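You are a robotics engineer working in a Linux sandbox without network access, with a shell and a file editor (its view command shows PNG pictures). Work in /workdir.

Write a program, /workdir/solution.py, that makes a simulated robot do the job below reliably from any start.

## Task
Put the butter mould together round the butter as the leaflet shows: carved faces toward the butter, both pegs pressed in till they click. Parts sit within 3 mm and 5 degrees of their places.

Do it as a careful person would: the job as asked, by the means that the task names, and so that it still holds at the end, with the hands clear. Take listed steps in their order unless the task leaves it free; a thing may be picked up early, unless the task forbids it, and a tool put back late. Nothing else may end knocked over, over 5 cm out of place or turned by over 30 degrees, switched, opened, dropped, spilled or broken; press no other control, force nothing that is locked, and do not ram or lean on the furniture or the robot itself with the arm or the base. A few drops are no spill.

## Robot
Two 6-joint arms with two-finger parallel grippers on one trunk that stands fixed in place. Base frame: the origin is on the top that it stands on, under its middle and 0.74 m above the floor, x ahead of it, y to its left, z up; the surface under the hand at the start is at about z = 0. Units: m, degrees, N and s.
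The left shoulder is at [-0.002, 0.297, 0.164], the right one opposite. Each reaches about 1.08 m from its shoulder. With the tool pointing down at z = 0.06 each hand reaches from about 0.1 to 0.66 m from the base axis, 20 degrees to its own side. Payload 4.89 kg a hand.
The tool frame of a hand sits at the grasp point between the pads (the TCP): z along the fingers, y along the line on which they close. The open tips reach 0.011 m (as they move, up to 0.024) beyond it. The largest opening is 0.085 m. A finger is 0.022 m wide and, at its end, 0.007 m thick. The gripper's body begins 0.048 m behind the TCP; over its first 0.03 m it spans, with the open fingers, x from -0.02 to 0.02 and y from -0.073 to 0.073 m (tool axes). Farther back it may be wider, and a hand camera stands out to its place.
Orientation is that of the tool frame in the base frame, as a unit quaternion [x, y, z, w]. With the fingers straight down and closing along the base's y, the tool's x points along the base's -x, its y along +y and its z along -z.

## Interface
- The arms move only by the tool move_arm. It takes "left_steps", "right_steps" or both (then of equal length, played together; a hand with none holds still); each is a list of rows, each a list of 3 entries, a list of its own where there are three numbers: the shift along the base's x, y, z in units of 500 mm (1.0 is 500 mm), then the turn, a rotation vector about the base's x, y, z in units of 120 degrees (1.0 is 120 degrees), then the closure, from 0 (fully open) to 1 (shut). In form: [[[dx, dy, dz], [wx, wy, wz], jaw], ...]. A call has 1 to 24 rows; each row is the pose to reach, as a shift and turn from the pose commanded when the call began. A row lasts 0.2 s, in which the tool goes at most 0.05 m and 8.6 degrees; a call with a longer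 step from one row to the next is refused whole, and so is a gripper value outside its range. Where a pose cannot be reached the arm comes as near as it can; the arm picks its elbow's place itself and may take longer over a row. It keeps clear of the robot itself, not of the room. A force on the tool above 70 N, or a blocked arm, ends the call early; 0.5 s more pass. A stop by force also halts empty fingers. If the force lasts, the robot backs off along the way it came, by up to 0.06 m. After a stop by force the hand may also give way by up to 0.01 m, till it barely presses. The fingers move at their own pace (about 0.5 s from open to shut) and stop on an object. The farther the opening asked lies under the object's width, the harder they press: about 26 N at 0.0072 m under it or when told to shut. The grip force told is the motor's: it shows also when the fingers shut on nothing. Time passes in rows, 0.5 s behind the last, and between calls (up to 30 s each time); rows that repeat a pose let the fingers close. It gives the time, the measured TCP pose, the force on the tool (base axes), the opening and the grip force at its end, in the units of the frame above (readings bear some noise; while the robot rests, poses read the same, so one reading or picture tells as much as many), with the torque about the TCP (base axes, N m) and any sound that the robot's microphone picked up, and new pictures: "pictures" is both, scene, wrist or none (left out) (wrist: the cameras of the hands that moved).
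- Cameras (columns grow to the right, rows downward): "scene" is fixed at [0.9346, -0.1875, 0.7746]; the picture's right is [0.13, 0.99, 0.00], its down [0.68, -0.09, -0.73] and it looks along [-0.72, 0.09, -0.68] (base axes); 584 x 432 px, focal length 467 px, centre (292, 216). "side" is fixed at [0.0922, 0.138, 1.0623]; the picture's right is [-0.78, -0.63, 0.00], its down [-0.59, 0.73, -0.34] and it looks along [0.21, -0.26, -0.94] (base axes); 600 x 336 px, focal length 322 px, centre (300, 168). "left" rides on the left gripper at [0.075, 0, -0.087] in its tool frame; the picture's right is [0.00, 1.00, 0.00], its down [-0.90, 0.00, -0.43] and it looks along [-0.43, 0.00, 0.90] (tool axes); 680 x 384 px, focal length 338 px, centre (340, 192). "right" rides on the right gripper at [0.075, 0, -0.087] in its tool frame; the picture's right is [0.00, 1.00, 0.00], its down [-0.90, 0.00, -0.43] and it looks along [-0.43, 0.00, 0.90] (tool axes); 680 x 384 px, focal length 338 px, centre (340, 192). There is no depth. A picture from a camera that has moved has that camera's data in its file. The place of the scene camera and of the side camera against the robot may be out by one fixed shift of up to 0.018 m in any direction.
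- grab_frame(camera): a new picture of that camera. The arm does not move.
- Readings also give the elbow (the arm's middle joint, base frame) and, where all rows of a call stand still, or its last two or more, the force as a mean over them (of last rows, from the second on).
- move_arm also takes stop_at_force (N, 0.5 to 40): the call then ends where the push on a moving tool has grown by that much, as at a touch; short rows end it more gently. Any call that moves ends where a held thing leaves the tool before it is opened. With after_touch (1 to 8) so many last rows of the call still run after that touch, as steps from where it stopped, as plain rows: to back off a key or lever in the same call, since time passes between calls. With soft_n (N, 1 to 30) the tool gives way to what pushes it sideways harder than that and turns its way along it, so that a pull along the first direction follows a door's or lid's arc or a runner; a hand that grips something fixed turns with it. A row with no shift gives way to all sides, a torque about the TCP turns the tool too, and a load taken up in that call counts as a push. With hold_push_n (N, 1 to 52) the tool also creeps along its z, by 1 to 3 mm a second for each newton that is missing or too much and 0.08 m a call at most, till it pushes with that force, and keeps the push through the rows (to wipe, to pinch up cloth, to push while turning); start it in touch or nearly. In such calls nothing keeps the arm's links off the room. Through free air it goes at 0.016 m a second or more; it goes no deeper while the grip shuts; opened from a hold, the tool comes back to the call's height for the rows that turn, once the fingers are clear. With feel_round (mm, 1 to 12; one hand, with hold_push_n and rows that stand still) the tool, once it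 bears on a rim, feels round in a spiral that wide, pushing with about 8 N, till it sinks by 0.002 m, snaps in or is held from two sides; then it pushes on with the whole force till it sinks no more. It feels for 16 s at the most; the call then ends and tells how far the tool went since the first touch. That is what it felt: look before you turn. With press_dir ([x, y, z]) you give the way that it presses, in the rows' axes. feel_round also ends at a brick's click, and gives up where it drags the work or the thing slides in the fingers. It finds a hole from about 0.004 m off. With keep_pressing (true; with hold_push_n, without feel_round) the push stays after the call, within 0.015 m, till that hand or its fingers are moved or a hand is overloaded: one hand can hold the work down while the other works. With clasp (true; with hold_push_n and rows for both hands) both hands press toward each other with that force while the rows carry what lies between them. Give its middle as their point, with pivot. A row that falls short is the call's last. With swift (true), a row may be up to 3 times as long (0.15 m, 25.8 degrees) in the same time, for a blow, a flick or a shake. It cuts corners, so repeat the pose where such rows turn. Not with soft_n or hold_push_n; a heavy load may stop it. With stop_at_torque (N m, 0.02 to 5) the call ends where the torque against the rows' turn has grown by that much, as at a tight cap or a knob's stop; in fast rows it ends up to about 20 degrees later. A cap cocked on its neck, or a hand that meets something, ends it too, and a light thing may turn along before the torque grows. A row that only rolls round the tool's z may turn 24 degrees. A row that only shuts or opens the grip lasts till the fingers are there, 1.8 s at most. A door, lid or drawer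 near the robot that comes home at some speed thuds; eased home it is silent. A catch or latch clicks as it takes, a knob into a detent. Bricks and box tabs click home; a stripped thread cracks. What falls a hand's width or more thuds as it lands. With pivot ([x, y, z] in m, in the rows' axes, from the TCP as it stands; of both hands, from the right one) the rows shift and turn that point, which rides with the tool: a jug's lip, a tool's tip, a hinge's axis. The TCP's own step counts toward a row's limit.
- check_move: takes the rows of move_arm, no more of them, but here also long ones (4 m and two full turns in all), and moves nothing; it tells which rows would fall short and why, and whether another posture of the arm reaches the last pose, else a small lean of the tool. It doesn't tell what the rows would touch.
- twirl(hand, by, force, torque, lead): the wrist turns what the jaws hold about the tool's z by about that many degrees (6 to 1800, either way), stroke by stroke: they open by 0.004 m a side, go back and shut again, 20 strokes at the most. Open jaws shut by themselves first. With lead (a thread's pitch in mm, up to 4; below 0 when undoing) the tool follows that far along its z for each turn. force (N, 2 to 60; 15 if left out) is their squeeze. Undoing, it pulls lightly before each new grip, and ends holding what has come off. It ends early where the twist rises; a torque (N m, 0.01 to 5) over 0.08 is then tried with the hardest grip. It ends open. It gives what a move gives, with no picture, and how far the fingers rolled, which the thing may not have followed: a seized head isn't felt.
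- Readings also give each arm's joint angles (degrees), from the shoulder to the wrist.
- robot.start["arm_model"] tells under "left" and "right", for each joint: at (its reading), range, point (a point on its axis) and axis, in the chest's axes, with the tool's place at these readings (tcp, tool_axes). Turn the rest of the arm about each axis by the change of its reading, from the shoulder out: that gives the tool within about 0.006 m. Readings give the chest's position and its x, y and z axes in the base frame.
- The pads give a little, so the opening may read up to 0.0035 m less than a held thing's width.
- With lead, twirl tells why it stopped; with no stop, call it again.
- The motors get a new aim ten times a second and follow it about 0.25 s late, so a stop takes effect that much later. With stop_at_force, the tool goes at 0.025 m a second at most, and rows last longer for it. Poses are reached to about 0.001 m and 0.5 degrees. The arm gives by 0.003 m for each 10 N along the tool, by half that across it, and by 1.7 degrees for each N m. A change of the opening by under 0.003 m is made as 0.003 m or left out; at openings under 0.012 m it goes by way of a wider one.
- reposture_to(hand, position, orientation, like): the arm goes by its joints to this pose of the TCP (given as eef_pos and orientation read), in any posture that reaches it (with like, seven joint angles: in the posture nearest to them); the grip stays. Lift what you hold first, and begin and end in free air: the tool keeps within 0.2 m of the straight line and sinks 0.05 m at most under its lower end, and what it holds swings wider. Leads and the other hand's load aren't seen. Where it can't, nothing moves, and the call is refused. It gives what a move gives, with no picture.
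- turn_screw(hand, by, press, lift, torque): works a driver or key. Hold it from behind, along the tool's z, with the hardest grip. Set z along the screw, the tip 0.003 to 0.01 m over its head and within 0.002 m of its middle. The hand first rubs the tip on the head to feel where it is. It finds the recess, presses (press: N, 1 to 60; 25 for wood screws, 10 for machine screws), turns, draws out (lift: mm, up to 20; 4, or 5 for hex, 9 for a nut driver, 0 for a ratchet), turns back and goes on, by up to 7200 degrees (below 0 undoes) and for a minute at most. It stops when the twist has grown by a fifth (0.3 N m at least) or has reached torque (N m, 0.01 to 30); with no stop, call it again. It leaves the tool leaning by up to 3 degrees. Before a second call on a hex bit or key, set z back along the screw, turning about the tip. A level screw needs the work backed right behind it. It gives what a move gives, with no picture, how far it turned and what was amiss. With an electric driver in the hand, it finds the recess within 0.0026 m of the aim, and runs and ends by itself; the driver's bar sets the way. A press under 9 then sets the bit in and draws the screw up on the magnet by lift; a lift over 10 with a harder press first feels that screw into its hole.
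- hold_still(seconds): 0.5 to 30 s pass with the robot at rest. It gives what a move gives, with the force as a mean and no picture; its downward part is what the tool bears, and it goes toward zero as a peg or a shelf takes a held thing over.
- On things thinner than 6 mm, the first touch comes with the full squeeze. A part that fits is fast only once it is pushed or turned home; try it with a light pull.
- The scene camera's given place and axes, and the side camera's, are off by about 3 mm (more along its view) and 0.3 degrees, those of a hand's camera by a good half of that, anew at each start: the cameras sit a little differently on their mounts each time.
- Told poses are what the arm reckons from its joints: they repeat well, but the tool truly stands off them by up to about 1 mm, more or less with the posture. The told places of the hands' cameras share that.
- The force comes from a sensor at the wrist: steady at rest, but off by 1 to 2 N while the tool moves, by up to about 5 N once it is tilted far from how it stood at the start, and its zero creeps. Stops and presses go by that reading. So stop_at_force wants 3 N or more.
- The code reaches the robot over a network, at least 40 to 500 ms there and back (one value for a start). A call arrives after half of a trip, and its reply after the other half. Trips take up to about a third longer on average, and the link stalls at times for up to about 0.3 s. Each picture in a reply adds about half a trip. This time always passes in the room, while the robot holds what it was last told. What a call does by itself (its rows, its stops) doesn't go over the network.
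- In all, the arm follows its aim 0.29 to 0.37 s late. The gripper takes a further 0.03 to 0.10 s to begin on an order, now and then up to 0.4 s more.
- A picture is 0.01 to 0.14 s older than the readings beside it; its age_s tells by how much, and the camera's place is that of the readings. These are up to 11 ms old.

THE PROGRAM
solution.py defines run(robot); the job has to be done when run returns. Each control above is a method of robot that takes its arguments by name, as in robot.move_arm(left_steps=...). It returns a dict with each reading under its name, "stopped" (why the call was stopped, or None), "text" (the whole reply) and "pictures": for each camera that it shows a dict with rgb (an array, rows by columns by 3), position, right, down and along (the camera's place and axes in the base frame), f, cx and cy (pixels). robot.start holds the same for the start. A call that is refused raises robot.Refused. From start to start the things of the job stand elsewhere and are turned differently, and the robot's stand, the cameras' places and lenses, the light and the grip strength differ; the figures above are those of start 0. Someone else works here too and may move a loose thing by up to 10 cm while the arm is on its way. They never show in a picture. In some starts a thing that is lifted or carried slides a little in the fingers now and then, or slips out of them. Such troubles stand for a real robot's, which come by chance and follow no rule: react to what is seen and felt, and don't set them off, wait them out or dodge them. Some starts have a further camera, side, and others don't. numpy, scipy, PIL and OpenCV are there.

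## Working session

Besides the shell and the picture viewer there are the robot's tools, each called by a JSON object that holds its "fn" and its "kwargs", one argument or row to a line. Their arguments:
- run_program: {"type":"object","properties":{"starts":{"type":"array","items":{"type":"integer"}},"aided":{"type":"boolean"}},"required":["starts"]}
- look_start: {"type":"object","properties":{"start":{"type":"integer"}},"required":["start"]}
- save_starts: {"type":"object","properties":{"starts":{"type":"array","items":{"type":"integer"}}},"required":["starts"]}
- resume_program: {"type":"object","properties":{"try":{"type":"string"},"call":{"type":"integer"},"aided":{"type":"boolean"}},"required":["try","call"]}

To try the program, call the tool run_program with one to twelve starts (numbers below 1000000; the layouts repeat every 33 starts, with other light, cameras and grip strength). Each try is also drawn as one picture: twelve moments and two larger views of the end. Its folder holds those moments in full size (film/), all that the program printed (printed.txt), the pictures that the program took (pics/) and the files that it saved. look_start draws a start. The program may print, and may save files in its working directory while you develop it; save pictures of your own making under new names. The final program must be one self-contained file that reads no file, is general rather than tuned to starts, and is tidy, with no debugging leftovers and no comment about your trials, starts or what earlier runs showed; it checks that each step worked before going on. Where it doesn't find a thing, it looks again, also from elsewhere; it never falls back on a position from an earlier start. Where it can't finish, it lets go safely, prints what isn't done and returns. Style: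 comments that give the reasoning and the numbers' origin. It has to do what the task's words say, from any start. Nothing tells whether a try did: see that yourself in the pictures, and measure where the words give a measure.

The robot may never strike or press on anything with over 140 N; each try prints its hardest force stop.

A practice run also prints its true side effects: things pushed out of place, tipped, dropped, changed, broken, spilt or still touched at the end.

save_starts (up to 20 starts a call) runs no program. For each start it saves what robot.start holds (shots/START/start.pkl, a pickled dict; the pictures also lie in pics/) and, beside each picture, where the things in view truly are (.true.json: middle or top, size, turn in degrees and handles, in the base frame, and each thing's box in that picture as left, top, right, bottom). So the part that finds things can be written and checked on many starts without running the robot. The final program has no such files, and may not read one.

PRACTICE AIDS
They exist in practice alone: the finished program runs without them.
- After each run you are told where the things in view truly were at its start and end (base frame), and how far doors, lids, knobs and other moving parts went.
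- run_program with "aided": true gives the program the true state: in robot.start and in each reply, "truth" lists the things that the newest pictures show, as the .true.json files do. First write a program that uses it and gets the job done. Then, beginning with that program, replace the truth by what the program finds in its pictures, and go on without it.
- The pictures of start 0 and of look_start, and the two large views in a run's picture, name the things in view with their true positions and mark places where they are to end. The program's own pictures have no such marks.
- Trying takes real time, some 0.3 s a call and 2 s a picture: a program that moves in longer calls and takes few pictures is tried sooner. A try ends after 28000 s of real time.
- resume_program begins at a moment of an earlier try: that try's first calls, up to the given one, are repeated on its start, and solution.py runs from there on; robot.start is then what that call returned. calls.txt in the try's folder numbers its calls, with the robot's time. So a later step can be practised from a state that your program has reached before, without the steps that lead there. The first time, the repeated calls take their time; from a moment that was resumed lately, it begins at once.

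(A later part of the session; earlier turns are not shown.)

```bash
cd /workdir && wc -l src/*.py && cat dev/build.sh
```

```text
   75 src/10_geometry.py
  341 src/20_shapes.py
  415 src/30_vision.py
  210 src/40_arm.py
  229 src/50_scene.py
  242 src/60_plan.py
  410 src/70_job.py
 1922 total
#!/bin/sh
cd /workdir
case "$1" in
final) cat src/*.py > solution.py;;
"") cat src/*.py dev/hook.py > solution.py;;
*) (cat src/*.py; sed "/^#EXTRA/r dev/$1.py" dev/hook.py) > solution.py;;
esac
python -c "import ast;ast.parse(open('/workdir/solution.py').read())"; wc -l solution.py
```

```bash
cd /workdir && cat src/70_job.py
```

```text
# ------------------------------------------------------------------------------------------------
# The job
# ------------------------------------------------------------------------------------------------

# Where each hand stops (x, y, yaw) to look the work area over from a height of 0.27 m. The yaws
# differ widely, because the camera's error on its mount turns with the hand and so shows.
TOUR = {"right": ((0.32, -0.55, 90), (0.30, -0.36, 20), (0.32, -0.30, 150), (0.36, -0.12, -40), (0.30, -0.15, 90)),
        "left": ((0.30, 0.25, -90), (0.30, 0.08, -10), (0.32, 0.02, -160), (0.34, -0.14, 40), (0.28, -0.17, -90))}
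# Bearings by which an idle arm leaves. The board lies nearer to the right arm, whose shoulder is
# only out of the left hand's way when it has turned its back on it.
PARKING = {"left": (25,), "right": (-25, -60, -95, -130)}
SIDEWAYS = 15 * MM      # kept between things and whatever passes them
# Where a part is lowered (mm, tool axes) when it has met an edge. Along the pads a single picture
# tells its place in the hand least well.
RETRIES = ((0, 0), (0, 0), (1.3, 0), (-1.3, 0), (0, 1.3), (0, -1.3), (2.6, 0), (-2.6, 0))
# A part is in its place when less than 3.5 mm above it, since any edge that it can land on is 6 mm
# up or more. A peg is once it is through the hoop: pulled out again, it would drag the hoop along.
WITHIN = {PEG: 65}
MOVES_A_STEP = 14

# load is the part in the tool's frame, origin the pose from which it was taken.
Hold = namedtuple("Hold", "load width origin")


def track(part, views, others):
    """The part's pose by these views; a setback if the last one should show it and does not."""
    if Sighting(part.shape, part.pose, views[-1:], others).seen < 15:
        return part.pose
    pose = fit(part, views, others, (6, 6, 1, 3, 3, 6), (20, 12, 8, 5, 3, 3)).pose
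    last = Sighting(part.shape, pose, views[-1:], others)
    # In the hand's shadow as little as 0.3 of its colour is right; where it is gone, none is.
    if last.edge_share < (CREDIBLE if last.colour_share < 0.6 else PASSABLE) or last.colour_share < 0.15:
        raise Setback(f"the {part.shape.name} is not where it was seen")
    return pose


class Job:
    def __init__(self, robot):
        self.arms = [Arm(robot, "right"), Arm(robot, "left")]
        self.arm = None                 # the one at work; the other is parked
        self.hold = None
        self.scene = Scene()
        self.clicked = set()            # the steps of the pegs that were heard to click
        self.unchecked = None           # a point round which things have to be looked at
        self.moves, self.setbacks = Counter(), Counter()
        self.tours = self.misses = 0

    # ---- getting about and looking ----

    def use(self, arm):
        if arm is not self.arm:
            other = self.arms[arm is self.arms[0]]
            other.swing(PARKING[other.side])
            was_parked, self.arm = self.arm, arm
            if was_parked:
                arm.swing(PARKING[arm.side][::-1])

    def tour(self):
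        """Pictures of the whole work area by both hands, from new sides each time."""
        views, extra = [], (0, 25, -25, 12, -12)[self.tours % 5]
        self.tours += 1
        for arm in self.arms:
            self.use(arm)
            arm.move(at_height(arm.pose, max(arm.pose[2, 3], 0.21)))
            arm.ask_opening(FULL_OPENING)
            for x, y, yaw in TOUR[arm.side]:
                arm.follow(arm.across(arm.pose, shift(x, y, 0.27) @ turn(z=yaw + extra) @ DOWN))
                views.append(arm.look())
        return views

    def look_round(self, point, count):
        """Pictures of point from up to count sides, a quarter turn apart."""
        relief, views = Relief(self.scene.obstacles(), SIDEWAYS), []
        # This puts point in the picture's middle, 0.29 m away and 36 degrees off the vertical.
        poses = [shift(*point) @ turn(z=yaw) @ DOWN @ turn(y=-10) @ shift(0.05, 0, -0.17)
                 for yaw in np.arange(45, 360, 90) + 20 * sum(self.setbacks.values())]
        for arm in sorted(self.arms, key=lambda arm: abs(arm.radius(point) - 0.48) - 0.15 * (arm is self.arm)):
            if len(views) < min(count, 3):
                self.use(arm)
                arm.ask_opening(FULL_OPENING)
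                twist = arm.wrist(arm.pose)[1]
                for pose in sorted(poses, key=lambda pose: abs(arm.wrist(pose)[1] - twist)):
                    pose = shift(z=max(0, arm.lift(pose, relief))) @ pose
                    if len(views) < count and arm.reaches(way := arm.route(arm.pose, pose, relief)):
                        arm.follow(way)
                        views.append(arm.look())
        return views

    def survey(self):
        """The first look: finds all things and, by them, the cameras' colour balance and mounts."""
        scene = self.scene = Scene()
        views = self.tour()
        own = {arm.camera: [view for view in views if view.camera is arm.camera] for arm in self.arms}
        for camera in own:
            camera.balance(own[camera])
        scene.find_mould(views)
        for camera in own:
            calibrate(camera, own[camera], [scene.foot], [])
        scene.find_missing(views)
        level = [scene.foot] + [part for part in scene.loose if part.shape in HOLDERS]
        for camera in own:
            calibrate(camera, own[camera], level, scene.things(*level))
        scene.board = find_board(views, scene.things())
        if not scene.board:
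            raise Setback("the board is not to be seen")
        scene.find_missing(views)

    def take_stock(self, after_setback):
        """Brings the scene up to date: first where something has happened, then everywhere if need be."""
        if not self.scene.board:
            self.survey()
        scene, point, lost = self.scene, self.unchecked, False
        if point is not None:
            views = self.look_round(point, 4 if after_setback else 2)
            lost = len(views) < 2 or (scene.foot.distance([point * [1, 1, 0]])[0] < 0.1 and not scene.align(views))
            if not lost:
                scene.review(views, point, 0.15)
                if scene.missing() and not after_setback:
                    raise Setback(f"the {scene.missing()[0].name} is not where it was put")
                scene.find_missing(views, [np.repeat(point[:2], 2) + [-0.18, 0.18] * 2])
        if lost or scene.missing():
            views = self.tour()
            if not scene.align(views):
                scene.find_mould(views)
                scene.align(views)
            scene.review(views, scene.foot.middle, np.inf)
            scene.find_missing(views, PATCHES)
        self.unchecked = None
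        self.clicked &= set(scene.seated)

    # ---- moving one part ----

    def choose(self, planner):
        """The best move that an arm can really make, and the way to where it first looks at the part."""
        part = planner.part
        with_part, without = (Relief(self.scene.obstacles(*but), SIDEWAYS) for but in ((), (part,)))
        for goals in planner.stages():
            moves = [move for arm in self.arms for move in planner.moves(arm, part.pose, goals, 8)]
            best = min(moves, key=lambda move: move.cost, default=None)
            # Moves of about the same cost are grouped by arm, as a change of arms takes a while.
            moves.sort(key=lambda move: ((move.cost - best.cost) // 2, move.arm is not best.arm, move.cost))
            for move in moves:
                arm, path, load = move.arm, list(part.pose @ move.path), Thing(part.shape, inverse(move.grip))
                over, put = (self.tool_at(move.goal, load.pose, point) for point in (move.goal.way[0], (0, 0)))
                self.use(arm)
                for hover in (path[0] @ shift(z=-0.11), path[0] @ shift(z=-0.06)):
                    way = arm.route(arm.pose, hover, with_part)
                    if gap(arm.body(hover, FULL_OPENING), planner.obstacles) > 5 * MM and arm.reaches(
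                            way, path[:1], arm.route(path[-1], over, without, load), [put], [put @ BACK_OFF]):
                        return move, way
        return None

    def take(self, part, move, way):
        """Closes in on the part with a look at each stop, as someone may move it meanwhile."""
        arm, views, others = self.arm, [], self.scene.things(part)
        arm.ask_opening(FULL_OPENING)
        arm.follow(way)
        for back in (45 * MM, 40 * MM):
            views.append(arm.look())
            part.pose = track(part, views, others)
            self.scene.ground(part)
            arm.ask_opening(move.opening)
            arm.settle(part.pose @ move.path[0] @ shift(z=-back))
        path = list(part.pose @ move.path)
        arm.play(straight(arm.pose, path[0], 3 * MM), stop_at_force=5)
        try:
            if not is_at(arm.pose, path[0], 3 * MM, 3):
                raise Setback(f"the fingers met something on their way to the {part.shape.name}")
            if not is_near(part, track(part, [arm.look()], others), 8 * MM, 10):
                raise Setback(f"the {part.shape.name} has moved between the fingers")
            if path[1:]:
                arm.follow(through(path, 4 * MM), stop_at_force=12)
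            self.pinch(part.shape, move.width)
        except Setback:
            self.let_go(move.opening)
            raise
        self.scene.loose.remove(part)
        taken = path[-1] @ inverse(move.grip)
        self.hold = Hold(Thing(part.shape, inverse(arm.pose) @ taken), move.width, taken)

    def pinch(self, shape, width):
        arm = self.arm
        if shape is BUTTER:
            # It gives 1 mm for 2.2 N, can be lifted with 1.6 N and keeps a dent from 7 N on. The
            # fingers overshoot on a long stroke and make none under 3 mm, so they close from 3.3 mm
            # away, a little farther each time, until the squeeze is just enough.
            for ask in width - np.arange(0.75, 3, 0.25) * MM:
                arm.open_to(ask + 3.3 * MM)
                arm.open_to(ask)
                # The squeeze reads 0.5 N off, so it is averaged with what the opening implies.
                if arm.squeeze > 1.2 and (arm.squeeze + 2.2 * (width - arm.opening) / MM) / 2 > 2.1:
                    break
        else:
            arm.open_to(width - 9 * MM)
        if not self.grips(width):
            raise Setback(f"the fingers missed the {shape.name}")

    def grips(self, width):
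        """Whether the fingers press on something this wide; the pads give by up to 3.5 mm."""
        return -4 * MM < self.arm.opening - width < 2.5 * MM and self.arm.squeeze > 0.5

    def let_go(self, opening):
        self.arm.open_to(opening)
        self.hold = None
        self.arm.move(self.arm.pose @ BACK_OFF, 6 * MM)

    def tool_at(self, goal, load, point):
        out, up = np.multiply(point, MM)
        return self.scene.foot.pose @ goal.place @ shift(0, out, up) @ goal.stance @ inverse(load)

    def measure(self, goal):
        """Finds the part in the hand and the mould in one picture, so that the camera's error cancels."""
        arm, load, view = self.arm, self.hold.load, self.arm.look()
        pads = arm.pose @ shift(z=tip_reach(self.hold.width) - 8 * MM)
        # It may have slid along the pads or swung between them; what is round there may also spin.
        spin = 4 if load.shape in (HOOP, PLUNGER) else 0.5
        slips = [np.eye(4), turn(y=6), turn(y=-6), shift(x=4 * MM), shift(x=-4 * MM),
                 *(shift(*-down * MM * pads[2, :3]) for down in (4, 9)), turn(z=spin), turn(z=-spin)]
        shape = load.shape
        if shape is BUTTER:
            shape = make_butter(*(1 - abs(load.pose[1, :3]) * (1 - arm.opening / self.hold.width)).round(2))
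        found = [fit(Thing(shape, pads @ slip @ inverse(pads) @ arm.pose @ load.pose), [view],
                     self.scene.things(), (2, 0.7, 2, 0.7, 3, spin), (16, 10, 6, 4, 3, 2), pads)
                 for slip in slips]
        # One picture tells depth poorly, so a slide is believed only if it fits clearly better.
        seen = max(found, key=lambda seen: seen.edge_share + 0.06 * (seen is found[0]))
        if seen.edge_share < PASSABLE:
            raise Setback(f"the {load.shape.name} has turned in the hand")
        load.pose = inverse(arm.pose) @ seen.pose
        if goal.in_mould and not self.scene.align([view], seen):
            raise Setback("the mould is not where it was seen")

    def lower(self, poses):
        """Goes down by these poses until the part bears; tells how far above the last one that was."""
        arm = self.arm
        # What comes down on the butter, or is the butter, is not pushed beyond its place.
        beyond, force = (0, 3) if self.hold.load.shape in (BUTTER, PLUNGER) else (3 * MM, 6)
        arm.play(through([arm.pose, *poses[:-1], shift(z=-beyond) @ poses[-1]], 2 * MM), stop_at_force=force)
        if not self.grips(self.hold.width):
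            raise Setback(f"the {self.hold.load.shape.name} has left the hand")
        return arm.pose[2, 3] - poses[-1][2, 3]

    def put(self, goal):
        arm, load = self.arm, self.hold.load

        def tool(point=(0, 0)):
            return self.tool_at(goal, load.pose, point)

        above = max(0, arm.pose[2, 3] - tool()[2, 3]) / MM
        if above < WITHIN.get(load.shape, 3.5) and is_near(
                Thing(load.shape, self.hold.origin), tool((0, above)) @ load.pose, 14 * MM, 16):
            # It is in its place and only leans or is a little off, so it needn't come out.
            arm.move(tool((0, above + 1)), 2 * MM, stop_at_force=8)
            self.lower([tool()])
        else:
            arm.move(shift(z=12 * MM) @ arm.pose, 4 * MM, stop_at_force=12)     # in case it is caught
            arm.follow(arm.route(arm.pose, tool(goal.way[0]), Relief(self.scene.obstacles(), SIDEWAYS), load))
            for aside in RETRIES:
                self.measure(goal)
                arm.settle(tool(goal.way[1]))
                self.measure(goal)
                offset = shift(*arm.pose[:2, :2] @ aside * MM)
                arm.settle(offset @ tool(goal.way[1]))
                short = self.lower([offset @ tool(point) for point in [*goal.way[2:], (0, 0)]])
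                if short < WITHIN.get(load.shape, 3.5) * MM or not goal.in_mould:
                    break
                arm.move(at_height(arm.pose, tool(goal.way[0])[2, 3]), 6 * MM)
            else:
                raise Setback(f"the {load.shape.name} does not go into its place")
        self.scene.loose.append(Thing(load.shape, tool() @ load.pose))
        self.unchecked = self.scene.loose[-1].middle
        self.let_go(self.hold.width + RELEASE)

    def put_back(self):
        """Frees the hand after a setback: what it still holds goes back where it came from."""
        arm, (load, width, origin) = self.arm, self.hold
        if self.grips(width):
            back = origin @ inverse(load.pose)
            if not is_at(arm.pose, back, 15 * MM, 5):
                relief = Relief(self.scene.obstacles(), SIDEWAYS)
                arm.move(shift(z=30 * MM) @ arm.pose, 8 * MM)
                arm.follow(arm.route(arm.pose, shift(z=60 * MM) @ back, relief, load))
                arm.settle(shift(z=40 * MM) @ back)
            self.lower([back])
            self.scene.loose.append(Thing(load.shape, origin))
        self.let_go(width + RELEASE)

    def push(self, planner):
        """Slides a part that no hand can grip to a better place, if there is a way."""
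        relief = Relief(self.scene.obstacles(), SIDEWAYS)
        for arm, tools in itertools.islice(planner.pushes(), 12):
            self.use(arm)
            if arm.reaches(way := arm.route(arm.pose, tools[0] @ BACK_OFF, relief), tools):
                arm.ask_opening(PUSH_OPENING)
                arm.follow(way)
                self.scene.loose.remove(planner.part)
                track(planner.part, [arm.look()], self.scene.things())
                arm.play(through([arm.pose, *tools], 4 * MM), stop_at_force=6)
                return arm.move(arm.pose @ BACK_OFF, 6 * MM)

    def press(self, number):
        """Presses a peg home with the shut fingers, until it is heard to click."""
        relief = Relief(self.scene.obstacles(), SIDEWAYS)
        # The fingers close across the mould, so that they keep clear of the narrow side.
        overs = [self.scene.seat(number) @ shift(z=112 * MM + tip_reach(0)) @ turn(z=yaw) @ DOWN for yaw in (0, 180)]
        for arm, over in itertools.product(sorted(self.arms, key=lambda arm: arm is not self.arm), overs):
            self.use(arm)
            if np.isfinite(arm.strain(over[None])) and arm.reaches(way := arm.route(arm.pose, over, relief)):
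                break
        else:
            raise Setback("no hand reaches the peg")
        arm.ask_opening(0)
        arm.follow(way)
        arm.settle(over)
        self.unchecked, at_rest, clicks = self.scene.seated[number].middle, arm.force[2], arm.clicks
        arm.play(straight(over, shift(z=-12 * MM) @ over, 2 * MM), stop_at_force=5)
        # The arm gives 3 mm for 10 N, so each step adds about that. Push fits take up to 45 N.
        for _ in range(10):
            if arm.clicks == clicks and arm.force[2] - at_rest < 52:
                arm.play(straight(arm.pose, shift(z=-3.5 * MM) @ arm.pose, 1 * MM))
        arm.play(straight(arm.pose, shift(z=50 * MM) @ arm.pose, 8 * MM))
        if arm.clicks == clicks:
            raise Setback("the peg did not click")
        self.clicked.add(number)

    # ---- the whole ----

    def open_steps(self):
        return [number for number, step in enumerate(STEPS)
                if number not in (self.clicked if step.shape is PEG else self.scene.seated)]

    def advance(self, number):
        """Makes one move toward getting this step done."""
        scene, step = self.scene, STEPS[number]
        if number in scene.seated:
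            return self.press(number)
        # The nearest comes first: one that has fallen on the mould would be in the other's way.
        parts = sorted((part for part in scene.loose if part.shape is step.shape),
                       key=lambda part: length(part.middle - scene.seat(number)[:3, 3]))
        if not parts:
            raise Setback(f"no {step.shape.name} is to be seen")
        part = scene.in_the_way(parts[0], number)
        seats = [] if part else [Goal(step.seat, same, step.way, True) for same in step.shape.alike]
        self.shift_part(part or parts[0], seats, number)

    def shift_part(self, part, seats, number):
        """Takes the part to one of the seats or a stage nearer; without seats, just out of the way."""
        scene, self.unchecked = self.scene, part.middle
        scene.unseat(part)
        planner = Planner(scene, self.arms, part, seats, 0.7 * self.setbacks[number])
        # After two failed grips in a row, a part that lies flat is given a new position first.
        stuck = self.misses >= 2 and np.ptp(part.corners[:, 2]) < 30 * MM
        plan = None if stuck else self.choose(planner)
        if not plan:
            self.misses = 0
            last = max(scene.seated, default=0)
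            if last > number and length(part.middle[:2] - scene.foot.middle[:2]) < 50 * MM:
                return self.shift_part(scene.seated[last], [], last)       # later parts wall it in
            self.push(planner)
            raise Setback(f"no hand could grip the {part.shape.name} as it lay")
        try:
            self.take(part, *plan)
        except Setback:
            scene.loose.remove(part)
            self.misses += 1
            raise
        clicks, self.misses = self.arm.clicks, 0
        self.put(plan[0].goal)
        if part.shape is PEG and plan[0].goal.in_mould and self.arm.clicks > clicks:
            self.clicked.add(number)

    def work(self):
        number, after_setback = 0, False
        while self.moves[number] <= MOVES_A_STEP:
            try:
                if self.hold:
                    self.put_back()
                self.take_stock(after_setback)
                if not self.open_steps():
                    return
                number, after_setback = self.open_steps()[0], False
                if self.moves[number] < MOVES_A_STEP:
                    self.advance(number)
            except Setback as setback:
                print(f"Setback with the {STEPS[number].shape.name}: {setback}")
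                self.setbacks[number] += 1
                after_setback = True
                if self.hold:
                    self.unchecked = apply(self.arm.pose, self.hold.load.middle) * [1, 1, 0] + [0, 0, 0.04]
            self.moves[number] += 1

    def withdraw(self):
        """Sets down whatever is still held and takes the hands clear, each as far as it will go."""
        if self.hold:
            with suppress(Setback):
                self.lower([at_height(self.arm.pose, 0.03)])
            with suppress(Setback):
                self.let_go(self.hold.width + RELEASE)
        with suppress(Setback):
            self.arm.swing(PARKING[self.arm.side][:1])


def run(robot):
    job = Job(robot)
    job.work()
    job.withdraw()
    left = [STEPS[number].shape.name for number in job.open_steps()]
    print("Not done: " + ", ".join(left) if left else "The mould is put together.")
```

```bash
cd /workdir && cat src/60_plan.py
```

```text
# ------------------------------------------------------------------------------------------------
# Choosing how to grip a part and where to take it
# ------------------------------------------------------------------------------------------------

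# Where a part can be pinched: a point between the pads (mm), the line on which they close, the
# width there (mm), and a cost that is 0 for the grip that a person would choose.
X, Y, Z = turn(z=90), np.eye(4), turn(x=90)
PINCHES = {
    BLOCK: [((0, 0, 25), Y, 55, 0), ((0, 0, 25), X, 75, 1), ((0, 0, 10), Y, 55, 1), ((0, 0, 10), X, 75, 2),
            ((0, 0, 15), Z, 30, 1)],
    BUTTER: [((0, 0, 26), Y, 52, 0), ((0, 0, 26), X, 72, 0), ((0, 0, 23), Z, 46, 3)],
    WIDE: [((0, 0, 83), Y, 10, 0), ((0, 0, 7), Y, 10, 1), ((0, 8, 55), X, 72, 0),
           *(((x, 0, z), Y, 10, 2) for x in (-38, 38) for z in (12, 35, 80))],
    NARROW: [((0, 0, 83), Y, 10, 0), ((0, 0, 7), Y, 10, 1), *(((0, 0, z), X, 55, 2) for z in (65, 45, 20)),
             *(((x, 0, z), Y, 10, 2) for x in (-20, 20) for z in (35, 78)), ((0, 8, 55), X, 31, 2)],
    HOOP: [*(((x, 0, 10), Y, 28, 0) for x in (-EAR, EAR)), *(((x, 0, 8), Z, 16, 2) for x in (-EAR, EAR)),
           *(((0, y, 10), Y, 14, 2) for y in (-46, 46)), *(((0, y, 8), Z, 16, 2) for y in (-46, 46))],
    PEG: [*(((0, 0, 93), line, 22, 0) for line in (X, Y)),
          *(((0, 0, z), line, 10, 2) for line in (X, Y) for z in (65, 25))],
    PLUNGER: [((0, 0, 48), X, 30, 0), ((0, 0, 48), Y, 30, 0), ((0, 0, 6), Y, 54, 3), ((0, 0, 6), X, 74, 3)]}
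# Where a finger can go under the wide side: x and z (mm) on an edge of its ledge's face, the way
# inward from there (degrees about y), and how far it is to the opposite edge. The pads stay 9 mm
# from the ledge, as the part shifts on them.
SCOOPS = [*((x, z, inward, 87) for z, inward in ((87, 180), (0, 0)) for x in (0, -22, 22)),
          *((x, z, inward, 96) for x, inward in ((-48, 90), (48, 270)) for z in (15, 30, 80))]

# The turns (rotation vectors) in which a part rests on the board: upright first, then those from
# which it takes more and more new grips to get it upright.
ON_A_SIDE = [(90, 0), (-90, 0), (0, 90), (0, -90)]
STANCES = {BLOCK: [[(0, 0)], ON_A_SIDE],
           BUTTER: [[(0, 0), (180, 0)], ON_A_SIDE],
           WIDE: [[(0, 0)], [(90, 0), (0, 90), (0, -90)], [(180, 0)]],
           NARROW: [[(0, 0)], [(90, 0), (-83.3, 0), (0, 90), (0, -90)]],
           HOOP: [[(0, 0), (180, 0)]],
           PEG: [[(86, 0), (-86, 0), (0, 86), (0, -86)]],
           PLUNGER: [[(0, 0)], [(104, 0), (-104, 0), (0, 115), (0, -115)]]}

# The part is to end at foot @ place @ stance, coming by way as in STEPS.
Goal = namedtuple("Goal", "place stance way in_mould")
# grip is the tool's pose in the held part's frame. The fingers come in at opening, go along path
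# (poses in the frame of the part as it lay; for a plain pinch just the grip) and close on width.
Move = namedtuple("Move", "cost arm grip path width opening goal")
# Like grips at one place of a part, as arrays; sides numbers the directions that they come from.
Family = namedtuple("Family", "width openings grips paths costs sides")
RELEASE = 6 * MM        # the fingers open only this much to let go, as other parts stand close by
PUSH_OPENING = 30 * MM
BACK_OFF = shift(z=-45 * MM)


def pinch_family(shape, aim, line, width, cost):
    """The grips at this aim, with the hand coming from any side and biting more or less deeply."""
    bites = np.array(list(itertools.product(range(0, 360, 15), (0, 5, -5, 10, -10), range(8, -25, -3))))
    offsets = np.array([turn(y=pitch) @ shift(aside * MM, 0, deep * MM) for pitch, aside, deep in bites])
    tips = shift(*np.multiply(aim, MM)) @ line @ offsets

    def distances(xs, ys, zs):
        points = apply(tips, np.array(list(itertools.product(ys, xs, zs)))[:, [1, 0, 2]] * MM)
        return shape.distances(points.reshape(-1, 3)).min(0).reshape(len(tips), len(ys), -1)

    under_pads = distances(range(-10, 11, 4), (width / 2 - 1.5, 1.5 - width / 2), range(-1, -30, -3))
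    bearing = (under_pads < 0).sum(2).min(1)        # each point stands for 12 square mm
    fingers = distances(range(-11, 12, 11), (width / 2 + 2, -2 - width / 2), range(0, -36, -7))
    # The inner links close in on the part from 32 mm behind the tips on, sooner when wide open.
    links = distances((-18, 0, 18), (0.4 * width, -0.4 * width), range(-21 if width > 60 else -32, -70, -9))
    good = (bearing >= 2) & (fingers.min((1, 2)) > 0.5 * MM) & (links.min((1, 2)) > 0)
    if shape is PEG or (shape, width) in ((HOOP, 28), (PLUNGER, 30)):
        # What is round pops out unless a good length of its crest lies well within the pads.
        good &= (distances(range(-9, 10, 3), [width / 2 - 0.45], range(-3, -30, -3)) < 0).sum((1, 2)) >= 2
    grips = tips[good] @ shift(z=-tip_reach(width * MM))
    costs = cost + 4 / bearing[good] + 0.12 * abs(bites[good, 1]) + 0.3 * (8 - bites[good, 2])
    openings = min(FULL_OPENING, (width + 18) * MM), (width + 7) * MM
    return Family(width * MM, openings, grips, grips[:, None], costs, bites[good, 0])


def scoop_family(x, z, inward, across):
    """Lying on its ledge, the wide side is too large for the fingers every way. So one of them goes
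    under a raised edge and tips it up about the opposite edge, until the other can close on it."""
    width, opening = 10 * MM, 36 * MM
    edge = shift(x * MM, width / 2, z * MM) @ turn(y=inward)
    grips, paths, costs = [], [], []
    for bite, tilt in itertools.product((5, 6.5, 9, 12), (20, 30, 38, 48, 58)):
        # The tool keeps its last tilt throughout. So as not to lose the edge, it pushes the part
        # ahead (mm) as it rises, and works deeper under it (mm).
        path = []
        for share, ahead, deeper in ((0, -5, 0), (0, 4, 0), (0.25, 8, 2), (0.5, 12, 4), (0.75, 15, 6), (1, 16, 6)):
            tipped = edge @ shift(z=(across + ahead) * MM) @ turn(x=-share * tilt) @ shift(z=-across * MM)
            path.append(tipped @ turn(x=(share - 1) * tilt)
                        @ shift(0, -opening / 2, (bite + deeper) * MM - tip_reach(opening)))
        path[-1] = path[-1] @ shift(y=(opening - width) / 2)      # at last, midway between the pads
        grips.append(edge @ inverse(tipped) @ path[-1])
        paths.append(path)
        costs.append(4 + 20 / bite + 0.1 * min(abs(x), abs(z - 45)))
    return Family(width, (opening,), np.array(grips), np.array(paths), np.array(costs), np.full(len(costs), inward))


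def scoop_costs(paths, at_top):
    """A scoop only works upward. With a friction of about 0.5 on both pad and board, the edge is
    sure to stay on a pad that slopes by up to 47 degrees. At the top edge a steeper one is worth a
    try, as it otherwise pushes the part away from whatever keeps the hand from leaning."""
    too_steep = np.maximum(0, np.arccos(abs(paths[:, 0, 2, 1])) / DEG - 47)
    upward = paths[:, -1, 2, 3] - paths[:, 0, 2, 3] > 10 * MM
    return np.where(upward & (too_steep <= 20 * at_top), 0.8 * too_steep, np.inf)


@lru_cache(maxsize=None)
def families(shape):
    """All grips of a part, either way round but rather with the camera where it sees more of it."""
    plain = [pinch_family(shape, *pinch) for pinch in PINCHES[shape]]
    plain += [scoop_family(*scoop) for scoop in SCOOPS if shape is WIDE]
    both = []
    for width, openings, grips, paths, costs, sides in plain:
        grips, paths = (np.vstack([poses, poses @ HALF_TURN]) for poses in (grips, paths))
        costs = np.tile(costs, 2) + 15 * length(apply(grips, [CAMERA])[:, 0] - shape.middle)
        both.append(Family(width, openings, grips, paths, costs, np.r_[sides, sides + 360]))
    return both


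class Planner:
    """Weighs the ways of moving one part among the other things, by the models alone."""

    def __init__(self, scene, arms, part, seats, whim):
        self.scene, self.arms, self.part, self.shape, self.whim = scene, arms, part, part.shape, whim
        self.obstacles, self.spots = scene.obstacles(part), scene.free_spots(part)
        self.relief = Relief(self.obstacles, -3 * MM)
        self.useful = seats         # the goals known to get the part on; none if any will do

    def rough_costs(self, arm, tools, width):
        costs = arm.strain(tools)
        possible = np.isfinite(costs)
        buried = self.relief.depth(apply(tools[possible], make_hand(width).corners)) > -0.3 * MM
        costs[possible] += np.where(buried, np.inf, 0)
        return costs

    def squeeze_in(self, arm, pose, path, width, opening):
        """The cost of the tightest place as the hand comes to the part at pose, or leaves it."""
        room = gap(arm.body(pose @ path[-1], width), self.obstacles)
        for back in (0, 15 * MM, 45 * MM):
            if room > 0.3 * MM:
                hand = arm.body(pose @ path[0] @ shift(z=-back), opening)
                room = min(room, gap(hand, self.obstacles), 10 * gap(hand, [Thing(self.shape, pose)]))
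        return 0.25 * max(0, 6 - room / MM) if room > 0.3 * MM else np.inf

    def moves(self, arm, pose, goals, count):
        """Up to count good and different moves from pose to any of the goals."""
        ends = [self.scene.foot.pose @ goal.place @ goal.stance for goal in goals]
        choices = []
        for kind, (width, openings, grips, paths, costs, sides) in enumerate(families(self.shape)):
            # After a setback the whim grows, so that the same move isn't tried again and again.
            costs = costs + self.whim * self.scene.random.random(720)[sides]
            costs += self.rough_costs(arm, pose @ paths[:, 0], openings[-1])
            if paths.shape[1] > 1:
                costs += scoop_costs(pose @ paths, at_top=sides[0] == 180)
            usable = np.flatnonzero(np.isfinite(costs))
            for end, end_pose in enumerate(ends):
                # A scooped part may sit 10 mm from where it was meant to, too vaguely for the mould.
                if len(usable) and not (paths.shape[1] > 1 and goals[end].in_mould):
                    totals = costs[usable] + self.rough_costs(arm, end_pose @ grips[usable], width)
                    choices += [(cost, kind, k, end) for cost, k in zip(totals, usable) if cost < np.inf]

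        found, ways_in, tried = [], {}, Counter()
        for cost, kind, k, end in sorted(choices):
            width, openings, grips, paths, _, sides = families(self.shape)[kind]
            if len(found) == count or len(ways_in) > 150:
                break
            if tried[kind, sides[k]] >= 12 or tried[kind, sides[k], end]:
                continue
            if (kind, k) not in ways_in:
                ways_in[kind, k] = min((self.squeeze_in(arm, pose, paths[k], width, opening) + 0.4 * rank, opening)
                                       for rank, opening in enumerate(openings))
            way_in, opening = ways_in[kind, k]
            if way_in < np.inf:
                cost += way_in + self.squeeze_in(arm, ends[end], [grips[k]], width, width + RELEASE)
                tried[kind, sides[k]] += 6 if cost < np.inf else 1
                if cost < np.inf:
                    tried[kind, sides[k], end] = 1
                    found.append(Move(cost, arm, grips[k], paths[k], width, opening, goals[end]))
        return found

    def gets_on(self, pose):
        return any(self.moves(arm, pose, self.useful, 1) for arm in self.arms)

    def rests(self, stances):
        """The goals on free spots of the board in these stances."""
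        goals = []
        for stance in (turn(*vector) for vector in stances):
            corners = apply(stance, self.shape.corners)
            stance = shift(*-apply(stance, self.shape.middle)[:2], -corners[:, 2].min()) @ stance
            for spot, yaw in itertools.product(self.spots, range(0, 360, 45)):
                place = shift(*spot) @ turn(z=yaw)
                if gap([Thing(self.shape, place @ stance)], self.obstacles[:-2]) > 10 * MM:
                    goals.append(Goal(inverse(self.scene.foot.pose) @ place, stance, [(0, 25), (0, 8)], False))
        return goals

    def stages(self):
        """Lists of goals, best first: the seat, then rests from which a new grip gets the part on."""
        only_aside = not self.useful
        yield self.useful
        for stances in STANCES[self.shape]:
            goals = [goal for goal in self.rests(stances)
                     if only_aside or self.gets_on(self.scene.foot.pose @ goal.place @ goal.stance)]
            self.useful = self.useful + goals
            yield goals

    def slides(self):
        """Ways to push the part along with both finger tips, straight on or round a bend, through
        free room. Gives the tool's poses and the part's last one."""
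        part, others, relief = self.part, self.scene.things(self.part), Relief(self.obstacles, 3 * MM)
        hand, level_axis = make_hand(PUSH_OPENING), part.pose[:2, abs(part.pose[2, :3]).argmin()]
        least_gap = min(gap([part], others), 5 * MM) - 1 * MM

        def overhang(thing):        # it should stay well on the board
            return max(-40 * MM, *abs(apply(inverse(self.scene.board.pose), thing.middle))[:2] - BOARD.corners[0, :2])

        for heading, radius, roll in itertools.product(range(0, 360, 90), (0.04, -0.04, 0.1, -0.1, 9), (0, 180)):
            frame = shift(*part.middle[:2]) @ turn(z=np.arctan2(*level_axis[::-1]) / DEG + heading)
            behind, aside, _ = apply(inverse(frame), part.corners).min(0)
            # The fingers come down 5 mm behind it, toward the outside of the bend.
            tool = frame @ shift(behind - 16 * MM, aside * 0.018 / radius) @ turn(z=roll) @ DOWN
            centre = frame @ shift(y=radius)
            sweep = np.array([centre @ turn(z=way / radius / DEG) @ inverse(centre) for way in np.arange(9) * 10 * MM])
            tool = shift(z=relief.depth(apply(tool, hand.corners)) + 2 * MM) @ tool
            if gap([Thing(hand, frame @ shift(9 * MM, 0, 3 * MM) @ inverse(frame) @ tool)], [part]) > 0:
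                continue
            for count, moved in enumerate(sweep[1:], 2):
                there = Thing(part.shape, moved @ part.pose)
                if (gap([there], others) < least_gap or overhang(there) > overhang(part) + 5 * MM
                        or gap([Thing(hand, moved @ tool)], self.obstacles) < 1 * MM):
                    break
                yield sweep[:count] @ tool, there.pose

    def pushes(self):
        """For a part that no hand can grip: pushes (arm, tool poses) after which one can, then
        the others, each with those first that bring it nearest to a free spot."""
        def remoteness(slide):
            return length(self.spots - apply(slide[1], self.shape.middle)).min() + 0.02 * self.scene.random.random()

        slides = sorted((slide for slide in self.slides() if len(slide[0]) > 2), key=remoteness)
        helpful = (slide for slide in slides if self.gets_on(slide[1]))
        for tools, _ in itertools.chain(helpful, slides):
            yield from ((arm, list(tools)) for arm in self.arms if np.isfinite(arm.strain(tools)).all())
```

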